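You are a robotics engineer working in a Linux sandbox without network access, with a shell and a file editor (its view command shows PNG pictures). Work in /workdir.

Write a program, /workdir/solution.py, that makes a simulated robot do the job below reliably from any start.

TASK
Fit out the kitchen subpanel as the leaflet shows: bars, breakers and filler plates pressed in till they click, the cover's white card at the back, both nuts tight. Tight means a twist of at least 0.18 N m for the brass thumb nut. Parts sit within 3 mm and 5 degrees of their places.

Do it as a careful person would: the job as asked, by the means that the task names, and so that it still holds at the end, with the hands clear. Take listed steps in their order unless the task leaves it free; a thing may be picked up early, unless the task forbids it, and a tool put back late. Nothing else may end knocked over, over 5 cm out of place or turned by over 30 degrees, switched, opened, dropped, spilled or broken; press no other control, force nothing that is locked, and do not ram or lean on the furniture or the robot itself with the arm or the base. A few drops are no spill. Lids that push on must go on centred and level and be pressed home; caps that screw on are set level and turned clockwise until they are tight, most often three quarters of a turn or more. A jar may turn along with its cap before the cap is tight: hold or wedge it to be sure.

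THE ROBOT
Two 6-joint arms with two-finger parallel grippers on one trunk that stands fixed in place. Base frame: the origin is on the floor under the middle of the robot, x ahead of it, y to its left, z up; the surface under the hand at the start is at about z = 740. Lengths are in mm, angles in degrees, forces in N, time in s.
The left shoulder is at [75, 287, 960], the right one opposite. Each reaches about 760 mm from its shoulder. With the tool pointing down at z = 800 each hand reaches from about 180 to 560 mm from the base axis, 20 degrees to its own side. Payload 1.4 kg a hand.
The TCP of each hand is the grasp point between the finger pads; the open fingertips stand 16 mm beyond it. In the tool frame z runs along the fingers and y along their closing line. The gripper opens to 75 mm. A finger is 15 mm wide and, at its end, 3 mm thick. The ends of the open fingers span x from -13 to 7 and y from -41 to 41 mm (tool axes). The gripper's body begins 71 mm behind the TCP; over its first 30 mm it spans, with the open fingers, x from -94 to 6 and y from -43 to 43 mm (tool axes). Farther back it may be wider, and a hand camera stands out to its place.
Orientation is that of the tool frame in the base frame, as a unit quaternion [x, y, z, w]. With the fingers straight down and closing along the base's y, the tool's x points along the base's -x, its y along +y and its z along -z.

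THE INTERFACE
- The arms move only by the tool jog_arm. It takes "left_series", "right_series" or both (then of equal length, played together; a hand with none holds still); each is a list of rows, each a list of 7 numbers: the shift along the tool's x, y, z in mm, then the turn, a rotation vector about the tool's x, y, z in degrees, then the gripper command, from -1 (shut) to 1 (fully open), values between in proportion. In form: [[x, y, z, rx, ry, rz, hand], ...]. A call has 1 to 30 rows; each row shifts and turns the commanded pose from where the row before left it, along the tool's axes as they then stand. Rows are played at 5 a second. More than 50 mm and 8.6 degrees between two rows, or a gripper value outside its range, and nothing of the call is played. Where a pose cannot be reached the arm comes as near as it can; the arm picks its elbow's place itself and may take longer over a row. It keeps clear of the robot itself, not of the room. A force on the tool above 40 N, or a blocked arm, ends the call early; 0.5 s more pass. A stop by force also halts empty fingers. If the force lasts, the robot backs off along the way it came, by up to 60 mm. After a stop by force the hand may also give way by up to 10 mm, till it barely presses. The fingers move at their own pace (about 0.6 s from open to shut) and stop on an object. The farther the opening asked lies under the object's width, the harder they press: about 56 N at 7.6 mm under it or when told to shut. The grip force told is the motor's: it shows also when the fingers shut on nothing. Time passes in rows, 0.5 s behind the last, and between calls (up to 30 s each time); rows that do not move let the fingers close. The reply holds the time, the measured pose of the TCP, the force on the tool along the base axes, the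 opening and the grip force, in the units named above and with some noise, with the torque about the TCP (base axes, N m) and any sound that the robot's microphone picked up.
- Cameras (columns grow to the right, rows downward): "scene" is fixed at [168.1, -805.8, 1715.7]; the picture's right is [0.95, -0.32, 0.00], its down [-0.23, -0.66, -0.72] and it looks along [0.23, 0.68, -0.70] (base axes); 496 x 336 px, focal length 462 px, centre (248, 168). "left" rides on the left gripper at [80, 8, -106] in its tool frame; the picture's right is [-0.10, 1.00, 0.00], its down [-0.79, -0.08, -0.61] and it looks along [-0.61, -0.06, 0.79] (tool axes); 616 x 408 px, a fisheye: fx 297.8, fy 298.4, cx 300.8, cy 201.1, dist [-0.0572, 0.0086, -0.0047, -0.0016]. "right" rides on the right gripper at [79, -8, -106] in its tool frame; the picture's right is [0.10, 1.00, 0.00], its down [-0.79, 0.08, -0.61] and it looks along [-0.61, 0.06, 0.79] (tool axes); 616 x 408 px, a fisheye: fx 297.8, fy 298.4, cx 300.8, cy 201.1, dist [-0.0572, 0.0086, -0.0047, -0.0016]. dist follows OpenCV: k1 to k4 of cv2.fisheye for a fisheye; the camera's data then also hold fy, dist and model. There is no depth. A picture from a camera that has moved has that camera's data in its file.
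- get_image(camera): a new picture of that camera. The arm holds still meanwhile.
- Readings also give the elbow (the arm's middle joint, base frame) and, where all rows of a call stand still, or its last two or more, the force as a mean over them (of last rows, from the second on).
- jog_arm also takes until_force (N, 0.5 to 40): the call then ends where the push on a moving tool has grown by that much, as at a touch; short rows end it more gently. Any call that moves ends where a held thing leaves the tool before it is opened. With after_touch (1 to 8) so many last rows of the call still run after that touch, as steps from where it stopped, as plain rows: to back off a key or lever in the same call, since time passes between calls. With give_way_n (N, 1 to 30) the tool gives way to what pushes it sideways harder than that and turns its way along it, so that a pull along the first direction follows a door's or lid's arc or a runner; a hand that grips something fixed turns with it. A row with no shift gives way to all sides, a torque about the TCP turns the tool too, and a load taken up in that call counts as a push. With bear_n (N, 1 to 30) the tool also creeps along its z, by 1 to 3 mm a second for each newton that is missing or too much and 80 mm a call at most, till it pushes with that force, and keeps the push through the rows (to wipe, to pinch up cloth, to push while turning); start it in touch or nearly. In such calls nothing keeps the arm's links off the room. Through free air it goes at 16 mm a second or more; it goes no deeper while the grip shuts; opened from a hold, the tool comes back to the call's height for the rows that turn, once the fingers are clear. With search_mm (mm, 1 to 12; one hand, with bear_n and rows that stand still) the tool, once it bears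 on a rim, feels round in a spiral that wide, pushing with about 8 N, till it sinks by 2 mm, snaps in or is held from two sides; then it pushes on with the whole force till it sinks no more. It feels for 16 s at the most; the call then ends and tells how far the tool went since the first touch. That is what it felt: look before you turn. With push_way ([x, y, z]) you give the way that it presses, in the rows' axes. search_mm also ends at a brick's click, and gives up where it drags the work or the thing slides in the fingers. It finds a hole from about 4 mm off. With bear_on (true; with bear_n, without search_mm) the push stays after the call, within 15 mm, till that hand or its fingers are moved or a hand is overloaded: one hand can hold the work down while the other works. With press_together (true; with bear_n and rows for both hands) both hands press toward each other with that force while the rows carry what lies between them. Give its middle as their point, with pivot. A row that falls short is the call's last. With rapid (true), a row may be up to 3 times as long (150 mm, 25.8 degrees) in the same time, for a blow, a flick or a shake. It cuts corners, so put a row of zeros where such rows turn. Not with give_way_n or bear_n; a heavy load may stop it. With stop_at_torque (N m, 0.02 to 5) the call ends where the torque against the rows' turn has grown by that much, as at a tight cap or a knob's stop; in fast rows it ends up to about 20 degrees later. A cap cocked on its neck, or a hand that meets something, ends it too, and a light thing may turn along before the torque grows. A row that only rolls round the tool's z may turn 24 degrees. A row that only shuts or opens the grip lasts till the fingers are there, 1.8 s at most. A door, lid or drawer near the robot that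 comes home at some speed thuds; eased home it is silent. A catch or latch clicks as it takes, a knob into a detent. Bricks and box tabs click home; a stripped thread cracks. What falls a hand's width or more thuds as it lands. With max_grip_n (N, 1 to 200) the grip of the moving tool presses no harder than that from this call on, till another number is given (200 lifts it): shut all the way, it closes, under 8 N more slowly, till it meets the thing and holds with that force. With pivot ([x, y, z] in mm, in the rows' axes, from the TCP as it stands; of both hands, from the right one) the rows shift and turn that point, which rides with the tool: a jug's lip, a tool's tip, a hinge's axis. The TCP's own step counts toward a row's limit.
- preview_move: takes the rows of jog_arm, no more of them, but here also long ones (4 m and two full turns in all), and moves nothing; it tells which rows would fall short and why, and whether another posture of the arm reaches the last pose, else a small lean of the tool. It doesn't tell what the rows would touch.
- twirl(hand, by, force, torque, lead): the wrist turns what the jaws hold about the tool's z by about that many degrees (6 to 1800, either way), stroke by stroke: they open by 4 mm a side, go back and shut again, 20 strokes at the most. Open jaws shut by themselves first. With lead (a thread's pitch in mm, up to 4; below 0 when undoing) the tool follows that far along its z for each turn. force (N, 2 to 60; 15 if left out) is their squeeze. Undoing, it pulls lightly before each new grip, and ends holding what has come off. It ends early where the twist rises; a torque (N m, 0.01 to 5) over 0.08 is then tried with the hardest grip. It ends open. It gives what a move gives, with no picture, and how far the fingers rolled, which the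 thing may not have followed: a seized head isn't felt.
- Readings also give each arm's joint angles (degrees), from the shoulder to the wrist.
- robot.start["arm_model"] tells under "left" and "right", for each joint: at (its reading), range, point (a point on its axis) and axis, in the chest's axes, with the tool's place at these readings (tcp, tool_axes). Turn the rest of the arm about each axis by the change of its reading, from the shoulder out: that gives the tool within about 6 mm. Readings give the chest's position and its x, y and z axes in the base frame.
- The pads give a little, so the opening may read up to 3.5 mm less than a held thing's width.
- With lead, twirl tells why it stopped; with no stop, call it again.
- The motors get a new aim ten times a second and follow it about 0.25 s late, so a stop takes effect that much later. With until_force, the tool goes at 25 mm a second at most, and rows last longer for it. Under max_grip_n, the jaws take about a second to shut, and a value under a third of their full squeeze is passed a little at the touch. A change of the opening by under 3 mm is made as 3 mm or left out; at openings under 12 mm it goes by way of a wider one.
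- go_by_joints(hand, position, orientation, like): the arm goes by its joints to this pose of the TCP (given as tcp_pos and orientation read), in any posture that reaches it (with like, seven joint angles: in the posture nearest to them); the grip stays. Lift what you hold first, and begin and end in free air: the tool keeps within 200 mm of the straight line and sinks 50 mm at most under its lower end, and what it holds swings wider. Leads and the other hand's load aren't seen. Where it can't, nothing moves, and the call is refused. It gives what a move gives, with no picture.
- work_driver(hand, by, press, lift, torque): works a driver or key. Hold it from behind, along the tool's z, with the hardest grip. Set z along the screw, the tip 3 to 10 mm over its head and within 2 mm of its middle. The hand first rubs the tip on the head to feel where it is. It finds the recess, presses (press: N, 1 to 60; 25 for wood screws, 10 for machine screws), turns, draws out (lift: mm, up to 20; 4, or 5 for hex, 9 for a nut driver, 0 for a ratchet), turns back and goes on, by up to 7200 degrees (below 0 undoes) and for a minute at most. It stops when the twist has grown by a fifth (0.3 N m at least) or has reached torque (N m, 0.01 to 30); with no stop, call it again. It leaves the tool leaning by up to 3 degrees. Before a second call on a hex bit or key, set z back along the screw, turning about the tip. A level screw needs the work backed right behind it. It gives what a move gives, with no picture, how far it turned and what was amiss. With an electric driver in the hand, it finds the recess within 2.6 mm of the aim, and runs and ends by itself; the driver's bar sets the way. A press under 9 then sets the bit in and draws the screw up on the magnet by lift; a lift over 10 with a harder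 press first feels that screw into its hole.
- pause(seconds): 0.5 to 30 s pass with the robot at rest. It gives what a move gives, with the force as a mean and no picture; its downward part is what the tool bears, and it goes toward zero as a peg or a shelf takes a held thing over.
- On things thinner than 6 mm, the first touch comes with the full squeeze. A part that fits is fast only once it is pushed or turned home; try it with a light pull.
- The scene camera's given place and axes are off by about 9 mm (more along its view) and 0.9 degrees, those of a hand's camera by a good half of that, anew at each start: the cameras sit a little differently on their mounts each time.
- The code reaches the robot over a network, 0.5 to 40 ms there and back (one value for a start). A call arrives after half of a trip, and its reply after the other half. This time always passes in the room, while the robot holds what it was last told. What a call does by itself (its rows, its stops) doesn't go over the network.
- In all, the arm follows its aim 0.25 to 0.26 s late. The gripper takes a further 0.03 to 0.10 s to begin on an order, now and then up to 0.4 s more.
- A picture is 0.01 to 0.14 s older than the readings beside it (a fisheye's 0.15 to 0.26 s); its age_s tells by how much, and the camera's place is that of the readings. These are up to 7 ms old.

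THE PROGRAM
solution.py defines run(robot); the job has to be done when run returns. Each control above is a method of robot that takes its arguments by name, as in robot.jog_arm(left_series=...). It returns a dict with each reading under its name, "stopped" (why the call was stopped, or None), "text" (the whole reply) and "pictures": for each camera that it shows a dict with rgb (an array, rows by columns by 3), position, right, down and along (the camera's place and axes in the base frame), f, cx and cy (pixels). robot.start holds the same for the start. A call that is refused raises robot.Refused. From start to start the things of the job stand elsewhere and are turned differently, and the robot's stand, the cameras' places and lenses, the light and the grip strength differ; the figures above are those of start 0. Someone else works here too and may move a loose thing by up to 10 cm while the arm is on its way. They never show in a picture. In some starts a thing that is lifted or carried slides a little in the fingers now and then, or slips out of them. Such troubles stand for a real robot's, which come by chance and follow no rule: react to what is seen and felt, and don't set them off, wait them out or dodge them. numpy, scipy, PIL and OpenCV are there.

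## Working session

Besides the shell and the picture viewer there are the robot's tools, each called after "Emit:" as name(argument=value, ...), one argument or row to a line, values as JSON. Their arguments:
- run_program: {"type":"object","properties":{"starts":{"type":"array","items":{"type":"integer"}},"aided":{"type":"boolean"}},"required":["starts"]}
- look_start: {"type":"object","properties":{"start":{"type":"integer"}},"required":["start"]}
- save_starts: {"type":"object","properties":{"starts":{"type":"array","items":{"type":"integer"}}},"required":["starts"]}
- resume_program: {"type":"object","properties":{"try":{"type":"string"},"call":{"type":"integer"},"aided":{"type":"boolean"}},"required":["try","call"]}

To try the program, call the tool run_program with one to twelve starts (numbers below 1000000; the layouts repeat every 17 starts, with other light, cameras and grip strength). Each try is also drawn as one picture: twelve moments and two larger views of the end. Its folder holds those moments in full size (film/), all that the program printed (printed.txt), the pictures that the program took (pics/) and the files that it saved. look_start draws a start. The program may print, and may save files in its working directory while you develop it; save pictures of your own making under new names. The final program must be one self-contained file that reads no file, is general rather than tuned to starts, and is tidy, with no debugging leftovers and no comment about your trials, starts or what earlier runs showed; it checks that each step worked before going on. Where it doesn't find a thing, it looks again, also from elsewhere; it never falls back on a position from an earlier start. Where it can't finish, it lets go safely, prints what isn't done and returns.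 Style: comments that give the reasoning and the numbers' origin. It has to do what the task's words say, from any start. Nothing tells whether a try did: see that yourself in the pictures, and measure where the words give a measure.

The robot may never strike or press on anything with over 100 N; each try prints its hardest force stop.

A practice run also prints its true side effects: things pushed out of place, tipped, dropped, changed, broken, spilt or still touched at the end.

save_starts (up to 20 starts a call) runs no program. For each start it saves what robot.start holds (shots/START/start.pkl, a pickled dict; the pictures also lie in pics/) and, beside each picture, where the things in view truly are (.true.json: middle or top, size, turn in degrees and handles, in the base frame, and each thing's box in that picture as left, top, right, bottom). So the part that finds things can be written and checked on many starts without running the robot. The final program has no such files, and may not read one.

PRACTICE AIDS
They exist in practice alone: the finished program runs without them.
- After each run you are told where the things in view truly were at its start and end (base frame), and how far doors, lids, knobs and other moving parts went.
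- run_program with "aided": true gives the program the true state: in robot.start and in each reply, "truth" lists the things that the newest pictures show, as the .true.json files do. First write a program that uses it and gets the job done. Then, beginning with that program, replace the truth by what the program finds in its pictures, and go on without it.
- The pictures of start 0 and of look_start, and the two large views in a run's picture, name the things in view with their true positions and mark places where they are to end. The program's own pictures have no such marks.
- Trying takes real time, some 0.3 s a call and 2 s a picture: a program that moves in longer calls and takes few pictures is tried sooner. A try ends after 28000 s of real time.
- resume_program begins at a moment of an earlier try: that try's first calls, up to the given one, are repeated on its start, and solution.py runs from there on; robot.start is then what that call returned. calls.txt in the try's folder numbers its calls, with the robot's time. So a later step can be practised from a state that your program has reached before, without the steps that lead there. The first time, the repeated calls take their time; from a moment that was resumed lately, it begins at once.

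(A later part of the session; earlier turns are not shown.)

View /workdir/v/a.png

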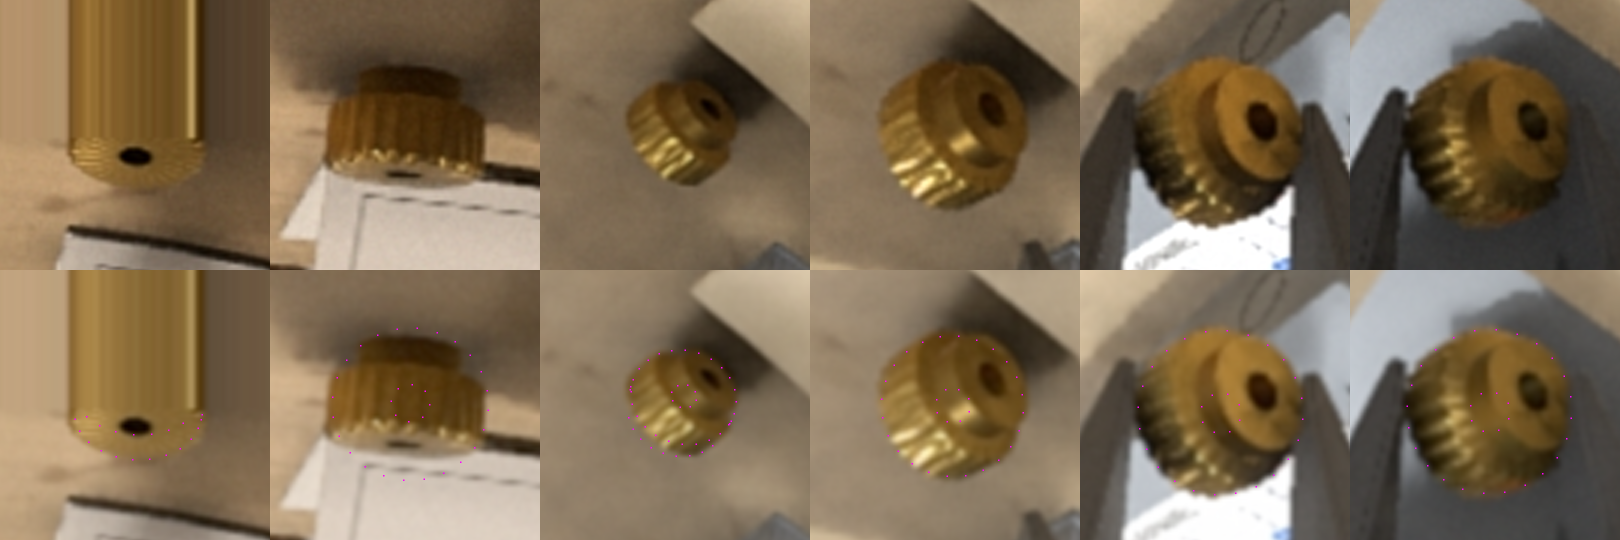

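```bash
cd /workdir; ls; wc -l src/*.py; ls tools
```

```text
pics
runs
shots
solution.py
src
src_bak1
src_bak2
src_bak3
src_bak4
src_bak5
src_bak6
src_bak7
start0
tools
v
   162 src/10_geometry.py
   100 src/20_shapes.py
   124 src/30_models.py
   230 src/40_vision.py
   176 src/45_search.py
   133 src/50_belief.py
   239 src/60_arm.py
   308 src/70_world.py
   351 src/80_plan.py
   284 src/85_handle.py
   366 src/90_job.py
  2473 total
__pycache__
an.py
armfit.py
armfit2.py
ba.py
base.py
col0.py
col1.py
col2.py
crops.py
dev.py
dev0.py
dev_old.py
e1.py
ed.py
eng.py
finger.py
fit0.py
kin0.py
leaf.py
mk.sh
mkd.sh
mkx.sh
models.py
mont.py
pp.sh
rect.py
rp.py
rp6.py
sol.py
sv.py
t1.py
t10.py
t11.py
t12.py
t13.py
t14.py
t15.py
t16.py
t17.py
t18.py
t19.py
t2.py
t20.py
t21.py
t22.py
t23.py
t24.py
t25.py
t26.py
t27.py
t3.py
t30.py
t31.py
t32.py
t33.py
t4.py
t40.py
t41.py
t42.py
t43.py
t44.py
t45.py
t46.py
t47.py
t48.py
t49.py
t5.py
t50.py
t51.py
t52.py
t53.py
t54.py
t55.py
t56.py
t57.py
t57b.py
t58.py
t59.py
t6.py
t60.py
t61.py
t63.py
t64.py
t65.py
t66.py
t67.py
t68.py
t69.py
t7.py
t8.py
t9.py
trace.py
x1.py
x10.py
x11.py
x12.py
x2.py
x3.py
x4.py
x5.py
x6.py
x7.py
x8.py
x9.py
```

```bash
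cd /workdir; cat src/70_world.py
```

```text
# ---------------------------------------------------------------------------------------------
# The work place
# ---------------------------------------------------------------------------------------------


class Kind:
    """A sort of thing: its solids, the colours that give it away, the turns onto its other stable faces,
    the turns round its z that leave it the same, and trim that is seen but that fingers don't feel."""

    def __init__(self, solids, keys, tips=(), sameness=(0,), trim=()):
        self.shape, self.keys, self.sameness = Shape([*solids, *trim]), keys, turn(Z, sameness)
        self.core = Shape(solids) if trim else self.shape
        self.rests = np.array([shift(z=-carry(tip, self.shape.corners)[:, Z].min()) @ tip
                               for tip in (np.eye(4), *tips)])
        self.all_rests = (self.rests[:, None] @ self.sameness).reshape(-1, 4, 4)
        self.large = self.shape.radius > 100
        # Large things lie flat on the bench; small ones may lean on the carrier or on each other.
        self.slack = spread([20, 20, 0.5], [0.1, 0.1, 8]) if self.large else spread(4, 9)
        turns = turn(Z, [180]) if self.large else make_pose(Rotation.create_group("O").as_matrix(), np.zeros((24, 3)))
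        self.turns = shift(*self.shape.middle) @ turns @ shift(*-self.shape.middle)

    def lean(self, poses):
        """By how many degrees poses are off the nearest way in which it can lie on flat ground."""
        return np.degrees(np.arccos(np.clip((poses[..., Z, :3] @ self.all_rests[:, Z, :3].T).max(-1), -1, 1)))

    def alike(self, poses, other):
        """Which of the poses are within a quarter of its size and 25 degrees of another."""
        apart = np.linalg.norm(carry(poses, self.shape.middle) - carry(other, self.shape.middle), axis=-1)
        traces = np.einsum("...ij,kij->...k", poses[..., :3, :3], (other @ self.sameness)[:, :3, :3])
        return (apart < self.shape.radius / 2) & (traces.max(-1) > 1 + 2 * np.cos(np.radians(25)))


BREAKERS = {"red": RED, "blue": BLUE, "green": GREEN, "yellow": YELLOW, "black": BLACK}
KINDS = {
    "enclosure": Kind(enclosure_solids(), [GREY]),
    "cover": Kind(cover_solids(), [WHITE]),
    "leaflet": Kind(leaflet_solids(), [WHITE]),
    **{f"{name} breaker": Kind(breaker_solids(colour, 2 if colour == BLACK else 1), [colour],
                               [*turn(Y, [90, -90]), *turn(X, [90, -90])]) for name, colour in BREAKERS.items()},
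    "carrier": Kind(carrier_solids(), [PLY]),
    "neutral bar": Kind(bar_solids(WHITE, STEEL, 56), [WHITE, STEEL], turn(X, [90]), (0, 180), bar_screws(56, 8)),
    "ground bar": Kind(bar_solids(GREEN, COPPER, 40), [GREEN], turn(X, [90]), (0, 180), bar_screws(40, 6)),
    "filler": Kind(filler_solids(), [WHITE], turn(Y, [90, 180]), (0, 180)),
    # Tipped by 53 degrees, a nut rests on its collar and its head.
    "nut": Kind(nut_solids(), [BRASS], turn(Y, [53, 90, 180]), np.arange(0, 360, 15)),
}
COUNTS = {"red breaker": 2, "blue breaker": 2, "filler": 2, "nut": 2}


GOOD_MATCH = 0.45  # true poses match 0.6 to 0.8 of their edges, chance ones under 0.4
Trial = collections.namedtuple("Trial", "match size belief")


class World:
    """The arms and the things, kept up to date from the pictures."""

    def __init__(self, robot):
        self.robot, self.belief = robot, Belief()
        self.arms = {side: Arm(robot, side, self.belief) for side in SIDES}
        self.things = [Thing(self.belief, name, kind)
                       for name, kind in KINDS.items() for _ in range(COUNTS.get(name, 1))]
        self.lost, self.view = set(self.things), None  # things that have to be looked for; the latest picture
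        self.enclosure, self.cover, self.carrier = (self.named(name)[0] for name in ("enclosure", "cover", "carrier"))

    @property
    def panel(self):
        """The enclosure; once the cover is on and hides it, the cover stands for both."""
        return self.enclosure.root

    def named(self, name):
        return [thing for thing in self.things if thing.name.endswith(name)]

    def known(self, but=None):
        """The things that have been seen, though some may have been moved since."""
        return [thing for thing in self.things if thing.local is not None and thing is not but]

    def found(self, but=None):
        return [thing for thing in self.known(but) if thing.root not in self.lost]

    def apart_from(self, thing):
        """The found things, without this one and what rides on it."""
        return [other for other in self.found(thing) if other.root is not thing]

    def evidence(self, thing, views):
        return [Evidence(view, self.apart_from(thing), thing.kind) for view in views]

    def fit(self, view, thing, pose, cover):
        camera = inverse(view.pose)
        others = [Body(other.shape, camera @ other.pose) for other in self.known(thing)
                  if other.root not in self.lost or other.root is thing]
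        return Fit(view, Body(thing.shape, camera @ pose), others + view.fingers(), cover + spread(0.1, 0.05))

    def take_in(self, view, things=None):
        """Correct the belief by all things that the view shows, the largest in the picture first."""
        view.arm.recall(view.read)
        fits, camera = {}, view.pose[:3, 3]
        for thing in sorted(things or self.found(), key=lambda t: np.linalg.norm(t.middle - camera) / t.shape.radius):
            self.belief.loosen(thing, spread(0.05, np.degrees(0.05 / thing.shape.radius)))  # the models' own error
            cover, distance = self.belief.doubt(thing.rows_from(view.arm)), np.linalg.norm(thing.middle - camera)
            starts = [(thing.pose, cover)]
            if thing.kind.large and np.sqrt(np.trace(cover[:3, :3])) > distance / 60:
                # With over 5 px of doubt an edge may be taken for its neighbour, so the colours have a say too.
                climbed = climb(self.evidence(thing, [view]), thing.shape, thing.pose, 2 * cover, 1200, 140, 12)
                narrow = np.linalg.inv(np.linalg.inv(cover) + np.linalg.inv(spread(4, 1.5)))
                starts += [(climbed, cover), (climbed, narrow), (thing.pose, narrow)]
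            tries = [(self.fit(view, thing, pose, doubt), pose) for pose, doubt in starts]
            fit, pose = max(tries, key=lambda pair: pair[0].match)
            fits[thing], start = fit, step_of(inverse(thing.pose) @ pose, thing.shape.middle)
            least = 0.5 if len(starts) > 1 else 0.3 if thing.parent is view.arm else 0.38  # a held part lies in shade
            if fit.size > 12 and fit.match > least and fit.surprise < 60:
                self.belief.update(thing.rows_from(view.arm), fit.information, fit.pull + fit.information @ start)
        return fits

    def take_bearings(self, view):
        """After a long move the camera may be so far off that one edge is taken for the next; all things tell it."""
        about, camera = view.pose[:3, 3], inverse(view.pose)
        bodies = {thing: Body(thing.shape, camera @ thing.pose) for thing in self.found()}
        rows = self.enclosure.twist_rows(about) - view.arm.twist_rows(about)
        if np.trace(self.belief.doubt(rows)[:3, :3]) < 1:
            return
        edges = {}
        for thing, body in bodies.items():
            if thing.root.parent is None:
                others = [other for other in bodies.values() if other is not body]
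                edges[thing] = Edges(view, body, others + view.fingers(), 120)
        edges = {thing: some for thing, some in edges.items() if len(some.trust)}
        if sum(some.trust.sum() for some in edges.values()) > 40:
            jacobian = np.vstack([some.jacobian @ np.linalg.inv(thing.twist_map(about))
                                  for thing, some in edges.items()])
            trust = np.hstack([some.trust for some in edges.values()])
            offsets, strengths, _ = zip(*[some.scan(24) for some in edges.values()])
            step = search_step(jacobian, trust, offsets[0], np.vstack(strengths), 3 * self.belief.doubt(rows))
            information = jacobian.T @ (jacobian * trust[:, None]) * 4 / trust.sum()  # as four points good to a pixel
            self.belief.update(rows, information, information @ step)

    def glance(self, arm):
        """Take a picture in; gives the fit of each thing."""
        view, held = arm.picture(), arm.held
        self.view = view
        self.take_bearings(view)
        if held:
            # Every picture shows a held part from the same side and so has the same small bias, which must not add up.
            if held.as_gripped is not None:
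                held.put(held.as_gripped, arm, held.sliding(0.9))
            if self.follow(held):
                held.as_gripped = None
        fits = self.take_in(view)
        if held and held.as_gripped is None:
            held.as_gripped = held.local
        return fits

    def look(self, arm, reach=280):
        """Glance. Of the things within reach, follow those that have shifted and note those that are gone."""
        before, fits = self.belief.snapshot(), self.glance(arm)
        resting = [fit for thing, fit in fits.items() if thing.root.parent is None]
        if sum(fit.size * (fit.match - 0.4) for fit in resting) < -2:
            # When nothing fits, the camera is at fault: the arm still swayed, or it is farther off than usual.
            self.belief.restore(before)
            arm.wait(3)
            arm.doubt_more()
            fits = self.glance(arm)
        view = self.view
        for thing in self.known():
            distance = np.linalg.norm(thing.middle - view.pose[:3, 3])
            if thing.parent is None and distance < reach + thing.shape.radius / 2:
                fit = fits.get(thing) or self.fit(view, thing, thing.pose, thing.sliding(0.5))
                if fit.size > 20 and fit.match < 0.45 and self.follow(thing):
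                    fits.update(self.take_in(view, [other for other in self.known() if other.root is thing]))
                    fit = fits[thing]
                least = 0.15 if thing is self.carrier else 0.3  # plywood on wood hardly shows
                if fit.size > 20 and fit.match < least:
                    self.lost.add(thing)
                elif fit.size > 20 and fit.match > 0.55:
                    self.lost.discard(thing)
        return fits

    def follow(self, thing):
        """Adopt a pose some mm away if that matches the latest picture clearly better."""
        tight, poses, lead = self.fit(self.view, thing, thing.pose, thing.sliding(0.8)), [thing.pose], 0.08
        if thing.parent is self.view.arm:  # it may have slid between the pads by the 5 mm from one edge to the next
            slides = shift([4, -4, 0, 0], 0, [0, 0, 4, -4])
            poses, lead = [thing.pose, *thing.parent.pose @ slides @ thing.local], 0.04
        fits = [(self.fit(self.view, thing, pose, thing.sliding(1.5 if k else 4)), pose)
                for k, pose in enumerate(poses)]
        wide, pose = max(fits, key=lambda pair: pair[0].match * (pair[0].size > tight.size / 2))
        if wide.match < max(tight.match + lead + 4 / (wide.size + 1), 0.42 + lead) or wide.size <= tight.size / 2:
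            return False
        thing.correct(step_of(inverse(thing.pose) @ pose @ nudge(wide.step, thing.shape.middle), thing.shape.middle))
        self.belief.loosen(thing, thing.sliding(2))
        return True

    def trial(self, thing, pose, views, wide):
        """Suppose a thing to be at a pose and take in the views: how well its edges match, and the belief then."""
        before, present = self.belief.snapshot(), [(arm, arm.read) for arm in self.arms.values()]
        thing.put(pose if thing.parent is None else inverse(thing.parent.pose) @ pose, thing.parent, wide)
        fits = [self.take_in(view, [thing])[thing] for view in views]
        for arm, read in present:
            arm.recall(read)
        after = self.belief.snapshot()
        self.belief.restore(before)
        size = sum(fit.size for fit in fits)
        return Trial(sum(fit.match * fit.size for fit in fits) / (size + 20), size, after)

    def choose(self, thing, options, views, wide):
        """Adopt the pose whose edges match best, with some regard for its colours' gain, if it matches well enough."""
        trials = [self.trial(thing, pose, views, wide) for pose, _ in options]
        most = max(gain for _, gain in options)
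        merits = [trial.match + gain / most + 0.04 * (pose[Z, Z] > 0.95)
                  for trial, (pose, gain) in zip(trials, options)]
        best = trials[np.argmax(merits)]
        if most <= 0 or best.match < GOOD_MATCH:
            return False
        self.belief.restore(best.belief)
        self.lost.discard(thing)
        thing.as_gripped = None
        self.settle(thing)
        return True

    def ground(self, thing):
        """The height of what lies under a thing's middle."""
        depth = cast(thing.middle, np.array([[0, 0, -1.0]]), self.apart_from(thing))[0]
        return max(thing.middle[Z] - depth[0], TABLE)

    def settle(self, thing):
        """If a loose thing seems to lie flat on what is under it, or on the carrier's board, it does so exactly."""
        doubt, rest = np.diag(self.belief.doubt(thing.twist_rows(thing.middle))) ** 0.5, thing.nearest_rest()
        lean = np.abs(thing.pose[:2, :3] @ rest[Z, :3]) / (3 * doubt[[4, 3]] + 1.3 / thing.shape.radius)
        for floor in (self.ground(thing), TABLE + BOARD) if thing.parent is None and lean.max() < 1 else ():
            if abs(floor + carry(rest, thing.shape.middle)[Z] - thing.middle[Z]) < 3 * doubt[Z] + 2:
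                return thing.lay(rest, floor)

    def near_things(self, points):
        """Which points are within 80 mm of something that has been found, and so on the bench."""
        near = [np.abs(carry(inverse(thing.pose), points) - thing.shape.middle)
                < thing.shape.high - thing.shape.middle + 80 for thing in self.found()]
        return np.all(near, -1).any(0) & in_work_area(points)

    def locate(self, thing, views, floors):
        """Find a thing anywhere in these views; else among the others, since the floor may outdo it in its colour."""
        kind, evidence = thing.kind, self.evidence(thing, views)
        if kind.large:
            floors = [TABLE + RIM * (thing is self.panel is self.cover)]
        for area in [in_work_area] if kind.large else [in_work_area, self.near_things]:
            poses, tries = np.vstack([guesses(evidence, kind, key, floors, area) for key in kind.keys]), 3
            while len(poses) and tries:
                options = candidates(evidence, kind, poses)
                if kind.large and thing.local is not None:  # alike either way round, but no shove turns it so far
                    options = [(pose if pose[:3, X] @ thing.pose[:3, X] > 0 else pose @ kind.turns[0], gain)
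                               for pose, gain in options]
                near = [piece.view for piece in nearest_views(evidence, kind.shape, options[0][0], 7)]
                if self.choose(thing, options, near, kind.slack / 4):
                    return True
                apart = np.linalg.norm(carry(poses - options[0][0], kind.shape.middle), axis=1)
                poses, tries = poses[apart > kind.shape.radius], tries - 1
        return False

    def reconsider(self, thing):
        """Seen from close by, is it perhaps turned otherwise than was thought? Edges and colours must both say so."""
        kind, pose, views = thing.kind, thing.pose, [self.view]
        evidence = self.evidence(thing, views)
        options = candidates(evidence, kind, np.array([pose, *pose @ kind.turns]))
        gain = ranked(evidence, kind, [pose], 1200)[1][0]
        kept = self.trial(thing, pose, views, thing.sliding(0.8) + spread(0.3, 0.3))
        rivals = [self.trial(thing, rival, views, kind.slack / 16) for rival, more in options
                  if more > gain + abs(gain) / 10 and (kept.match < GOOD_MATCH or not kind.alike(rival, pose))]
        best = max(rivals, key=lambda trial: trial.match, default=kept)
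        lead = 0.05 if thing.as_gripped is None else 0.15  # what a hand has carried is known well
        if best.match > max(kept.match + lead, GOOD_MATCH) and best.size > kept.size / 2:
            self.belief.restore(best.belief)
            self.lost.discard(thing)

    def locate_first(self, views):
        """Find the enclosure while the cameras may still be 5 degrees off, so that no two views agree on its place."""
        thing, options = self.enclosure, []
        for view in views:
            evidence = self.evidence(thing, [view])
            poses = guesses(evidence, thing.kind, GREY, [TABLE])
            if len(poses):
                options.append((*candidates(evidence, thing.kind, poses)[0], view))
        if not options:
            return
        trials, doubts = [], self.belief.cover.copy()
        for pose, _, first in sorted(options, key=lambda option: -option[1])[:3]:
            views = sorted(views, key=lambda view: (view.arm is not first.arm, abs(view.angles - first.angles).sum()))
            trials.append((self.trial(thing, pose, views, 2 * thing.kind.slack), views))
        best, views = max(trials, key=lambda pair: pair[0].match)
        # Once more from the best estimates but with the first doubts, so that no early mistake lingers.
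        self.belief.restore((doubts, best.belief[1]))
        flat = shift(*thing.pose[:2, 3], TABLE) @ turn(Z, heading(thing.pose[:3, X]))
        best = self.trial(thing, flat, views, 2 * thing.kind.slack)
        if best.match > GOOD_MATCH:
            self.belief.restore(best.belief)
            self.lost.discard(thing)

    def locate_carrier(self, views):
        """The carrier is hardly told from the bench by colour, but the breakers that stand on it mark its cells."""
        standing = [thing.pose for thing in self.named("breaker") if thing not in self.lost and thing.pose[Z, Z] > 0.97]
        options = []
        for pose, cell, way in itertools.product(standing, CELLS, (90, -90)):
            pose = shift(*pose[:2, 3], TABLE) @ turn(Z, heading(pose[:3, X]) + way) @ shift(*-cell)
            apart = np.linalg.norm(carry(inverse(pose), np.array(standing)[:, :3, 3])[:, None, :2] - CELLS, axis=2)
            options.append((pose, 20 + np.exp(-((apart.min(1) / 8) ** 2)).sum()))
        options.sort(key=lambda option: -option[1])
        options = [(pose, gain) for k, (pose, gain) in enumerate(options)
                   if gain > options[0][1] - 1.2 and all(gap(pose, other)[0] > 15 for other, _ in options[:k])]
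        return bool(options) and self.choose(self.carrier, options[:8], views, spread([5, 5, 0.3], [0.05, 0.05, 1.5]))
```

```bash
cd /workdir; cat src/85_handle.py
```

```text
# ---------------------------------------------------------------------------------------------
# Moving about, looking for things, taking and leaving them
# ---------------------------------------------------------------------------------------------

CRUISE = 850.0  # the lowest point of hand and load travels this high; the tallest parts stand up to 822
# The left hand's views of the bench, mirrored for the right: heading and distance from the shoulder, roll, lean.
SURVEY = [(-45, 330, 0, 5), (-35, 370, 80, 20), (-20, 420, 0, -20), (-10, 300, 0, 5), (-15, 370, -80, 20),
          (20, 370, 80, 20), (30, 330, 0, 5)]


def posture(arm, direction, distance, roll=0, lean=0, height=0):
    side = SIDES[arm.side]
    place = arm.base @ turn(Z, side * direction) @ shift(distance, 0, height)
    return place @ turn(Z, side * roll) @ turn(Y, lean) @ DOWN


class Handler(World):
    def __init__(self, robot):
        super().__init__(robot)
        self.active = set(self.arms.values())  # the arms that are not parked
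        self.sought = set()  # lost things that have been looked for in vain

    # ----- free moves

    def raised(self, arm, tool):
        return arm.drawn_in(shift(z=max(CRUISE - carry(tool, arm.outline())[:, Z].min(), 0)) @ tool)

    def rise(self, arm):
        top = self.raised(arm, arm.pose)
        lift = top[Z, 3] - arm.pose[Z, 3]
        if lift > 12:
            arm.follow([shift(z=0.4 * lift) @ arm.pose, top])

    def swing(self, arm, tool):
        """Go up, and over to above this pose, by the first of ever wider detours that is clear."""
        self.rise(arm)
        terrain, outline = Terrain([thing for thing in self.known() if thing.root is not arm.held]), arm.outline()[::3]
        ends, routes = [arm.pose, self.raised(arm, tool)], []
        for up, back in ((0, 0), (50, 0), (40, 70), (100, 70), (60, 140), (60, -60)):
            vias = [shift(*back * unit(arm.base[:2, 3] - end[:2, 3]), up) @ end for end in ends if up]
            angles = arm.swing_angles(vias + ends[1:], 25 if arm.held is self.cover else 44)
            clear = terrain.clearance(carry(arm.rough_poses(angles), outline), terrain.WIDE)
            routes.append((min(clear.min() - min(clear[0], clear[-1], 20) + 5, 0), angles))
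            if routes[-1][0] == 0:
                break
        path = tool_pose(arm.base, max(routes, key=lambda route: route[0])[1])
        arm.play([*path[1:], *4 * [path[-1]]])  # after a long swing the arm needs a second to settle

    def park(self, arm):
        if arm in self.active:
            self.swing(arm, posture(arm, 30, 260))
            self.active.discard(arm)

    def travel(self, arm, tool):
        for other in self.active - {arm}:
            self.park(other)
        self.active.add(arm)
        self.swing(arm, tool)

    # ----- finding things

    def tour(self, arm, scatter=0.0):
        views, random = [], np.random.default_rng(round(10 * scatter))
        for values in SURVEY[:: -1 if arm not in self.active else 1]:
            varied = values + scatter * random.uniform(-1, 1, 4) * (10, 30, 25, 10)
            self.travel(arm, posture(arm, *varied, height=-40 * scatter))
            views.append(arm.picture())
        return views

    def survey(self):
        """Look over the whole bench with both hands, and again from other places while anything is missing."""
        for scatter in (0, 0.7, 1):
            views = []
            for arm in self.arms.values():
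                if not arm.held:
                    views += self.tour(arm, scatter)
                    if arm.mount is arm.given_mount:
                        arm.find_mount(views[-4:])
            if self.enclosure.local is None:
                self.locate_first(views)
            for thing in self.things:
                if thing in self.lost and self.enclosure.local is not None:
                    self.find_in(thing, views)
            if not self.lost - {self.carrier, *self.named("leaflet")} and (scatter or not self.lost):
                break
        self.sought = set(self.lost)

    def find_in(self, thing, views):
        if thing is self.carrier and self.locate_carrier(views):
            return True
        floors = (0, BOARD) if thing.local is None else (0, BOARD, BOARD, RIM)  # what was dropped may lie on the panel
        return self.locate(thing, views, TABLE + np.array(floors))

    def views_of(self, point):
        """Three views of a place from about 300 mm. A loaded hand keeps its bearing, so as not to swing the load."""
        arm, views = self.nearest_arm(point), []
        out = point - arm.base[:3, 3]
        if arm.held:
            tools = [turn(Z, angle) @ inverse(arm.base) @ self.raised(arm, arm.pose) for angle in (0, 10, -10)]
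            tools = [shift(z=50) @ arm.base @ tool for tool in tools]
        else:
            lean = np.clip((np.linalg.norm(out[:2]) - 480) / 7, 0, 30)
            tools = turn(Z, heading(out)) @ turn(Y, -lean) @ turn(Z, [-60, 0, 60]) @ DOWN
            tools = shift(*point[:2], TABLE) @ tools @ shift(40, 0, -180)
        for tool in tools:
            self.travel(arm, tool)
            self.look(arm, 400)
            views.append(self.view)
        return views

    def nearest_arm(self, point):
        return min(self.arms.values(), key=lambda arm: (not arm.held, np.linalg.norm(point - arm.base[:3, 3])))

    def recover(self):
        """Find what has newly been lost: near where it was last, else anywhere on the bench."""
        self.sought &= self.lost
        for thing in self.known():
            if thing in self.lost - self.sought:
                views = self.views_of(thing.middle)
                for other in self.known():
                    if other in self.lost:
                        self.find_in(other, views)
        if self.lost - self.sought - {self.carrier, *self.named("leaflet")}:
            self.survey()
        self.sought = set(self.lost)

    def check(self, arm, needed):
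        """Look, and give up the present step if the thing that it needs has been moved."""
        self.look(arm)
        if needed in self.lost:
            raise Setback(f"the {needed.name} isn't where it was")

    # ----- taking and leaving

    def descend(self, arm, tool, clear, needed=None):
        """From above down to the pose that tool gives for a height of 0. The aim is mended where all is clear."""
        for height in clear + np.array([8, 4, 0]):
            arm.line(tool(height))
            self.check(arm, needed)
            if np.linalg.norm((arm.pose - tool(height))[:2, 3]) < 3:
                break
        arm.line(tool(5))
        arm.line(tool(0))
        if arm.home_in(tool(0), 1.6, 2) > (12 if arm.held else 5):  # a part may be left a little off, or let drop
            raise Setback("the hand didn't get down")

    def take(self, thing, hop, heeded):
        """Pick the thing up. Gives False, with nothing touched, if a close look shows that it has shifted,
        or that one of the heeded things is gone, which may now be in the way."""
        arm, planned = hop.arm, thing.pose
        self.rise(arm)
        arm.set_opening(hop.opening, wait=False)
        self.travel(arm, planned @ hop.approach)
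        self.belief.loosen(thing, thing.sliding(1.0))
        self.look(arm)
        if not thing.kind.large:
            self.reconsider(thing)
            self.settle(thing)
        shifted = np.greater(gap(planned @ hop.approach, thing.pose @ hop.approach), (6, 8)).any()
        if shifted or set(heeded) & (self.lost - self.sought):
            return False
        tip = carry(thing.pose @ hop.approach, (0, 0, FINGER_TIP))
        depth, back = carry(thing.pose, thing.shape.corners)[:, Z].max() - tip[Z], -(thing.pose @ hop.approach)[:2, Z]

        def tool(height):
            # A leaning hand keeps back till the last 7 mm, lest a fingertip land on a shoulder of the part.
            return shift(*min(height, 7) * back, height) @ thing.pose @ hop.approach

        self.descend(arm, tool, depth + 6, thing)
        # Closing, the pads centre the part and lay it along them; in their own plane it stays as it was.
        step = step_of(inverse(arm.pose) @ thing.pose @ hop.grasp, (0, 0, 10)) * (1, 0, 1, 0, 1, 0)
        skew = gap(hop.grasp, hop.approach)[1]
        arm.set_opening(0, FULL_GRIP if thing.kind.large else LIGHT_GRIP)
        width = arm.opening
        if width < 4 or abs(width + 0.3 - hop.width) > 5 + skew / 5:
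            self.belief.loosen(thing, thing.sliding(3))
            arm.set_opening(hop.opening)
            raise Setback(f"the fingers closed to {width:.0f} mm on the {thing.name}, not {hop.width:.0f}")
        arm.held, arm.taken_at, thing.as_gripped = thing, arm.pose, None
        thing.put(nudge(step, (0, 0, 10)) @ inverse(hop.grasp), arm, spread(skew / 6, skew / 4))
        self.belief.loosen(thing, thing.sliding(2 if thing.kind.large else 0.9))
        self.rise(arm)
        self.look(arm)
        if skew > 5 or self.fit(self.view, thing, thing.pose, thing.sliding(0.5)).match < 0.35:
            self.reconsider(thing)
            thing.as_gripped = thing.local
        return True

    def let_go(self, arm, parent=None):
        thing, arm.held = arm.held, None
        thing.hand_over(parent, spread(1, np.degrees(1.5 / thing.shape.radius)))
        if parent is None:  # it falls onto its nearest stable face, and its middle swings aside as it does
            rest = thing.nearest_rest()
            swing = 8 * np.linalg.norm(thing.pose[:2, :3] @ rest[Z, :3])
            self.belief.loosen(thing, thing.doubt_in(shift(*thing.middle), spread([swing, swing, 100], [20, 20, 0])))
            thing.lay(rest, self.ground(thing))
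            self.belief.loosen(thing, spread(0.7, np.degrees(1 / thing.shape.radius)))
        arm.set_opening(arm.opening + GAPE)

    def ride_down(self, arm):
        """A held bar stands on the edge of one end. The other rides down on the lower finger as the fingers open,
        and slides off it as the hand tips forward and backs away."""
        thing, grasp, pose = arm.held, inverse(arm.held.local), arm.held.pose
        raised, lower, slope = np.sign(pose[Z, X]), -np.sign(arm.pose[Z, Y]), np.degrees(np.arcsin(pose[Z, X]))
        end = raised * thing.shape.high[X]
        flat = shift(*carry(pose, (-end, 0, 0))) @ turn(Z, heading(pose[:3, X])) @ shift(end)
        tip = carry(grasp, (0, lower * arm.opening / 2, FINGER_TIP))
        hand = shift(*-tip) @ grasp @ shift(y=lower * (arm.opening - 50) / 2)  # as seen from the lower fingertip
        arm.held = None
        thing.hand_over(None, 0)
        thing.put(flat, None, thing.sliding(4))
        arm.set_opening(50, wait=False)
        tools = np.array([flat @ shift(*tip + (raised * back, 0, 4)) @ turn(Y, -slope - raised * tipped) @ hand
                          for back, tipped in ((0, 0), (22, 25))])
        room = Terrain(self.known(thing)).clearance(carry(tools, arm.outline()), Terrain.TIGHT)
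        arm.follow(list(shift(z=np.maximum(-room, 0)) @ tools), 10)

    def set_down(self, arm, spot):
        thing = arm.held
        self.travel(arm, spot @ inverse(thing.local))
        self.look(arm)
        self.descend(arm, lambda height: shift(z=height - 1) @ spot @ inverse(thing.local), 16)
        arm.ease()
        if thing.kind.lean(spot) > 20:
            self.ride_down(arm)
        else:
            self.let_go(arm)
        arm.line(arm.pose @ shift(z=-20))
        self.rise(arm)
        self.look(arm)
        if thing in self.lost and not thing.kind.large:
            self.reconsider(thing)
        self.settle(thing)

    def put_back(self, arm):
        """Leave the held part where it was taken. Should it have turned in the hand, the soft arm gives way."""
        if arm.held:
            self.travel(arm, arm.taken_at)
            arm.line(shift(z=25) @ arm.taken_at)
            arm.follow([shift(z=-2) @ arm.taken_at], 6, may_stop=True)
            arm.ease()
            self.lost.add(arm.held)
            self.let_go(arm)
            self.rise(arm)

    # ----- carrying on after setbacks

    def note(self, setback):
        print(f"Setback: {setback}")
        for arm in self.arms.values():
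            if arm.held and arm.opening < 4:
                self.lost.add(arm.held)
                self.insist(self.let_go, arm, tries=1)

    def insist(self, action, *arguments, tries=3):
        for _ in range(tries):
            try:
                return action(*arguments)
            except Setback as setback:
                self.note(setback)

    def persist(self, step, patience):
        """Repeat a step till it tells that it is done, or till it has met so many setbacks; then empty the hands."""
        failures = collections.Counter()
        for _ in range(30):
            try:
                if self.panel in self.lost or not any(arm.held for arm in self.arms.values()):
                    self.recover()
                if self.panel in self.lost:
                    self.sought.discard(self.panel)
                    patience -= 3
                    raise Setback("the panel isn't found")
                if step(failures):
                    return True
            except Setback as setback:
                self.note(setback)
                patience -= 1
                if patience < 0:
                    break
        for arm in self.arms.values():
            self.insist(self.put_back, arm)
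        return False
```

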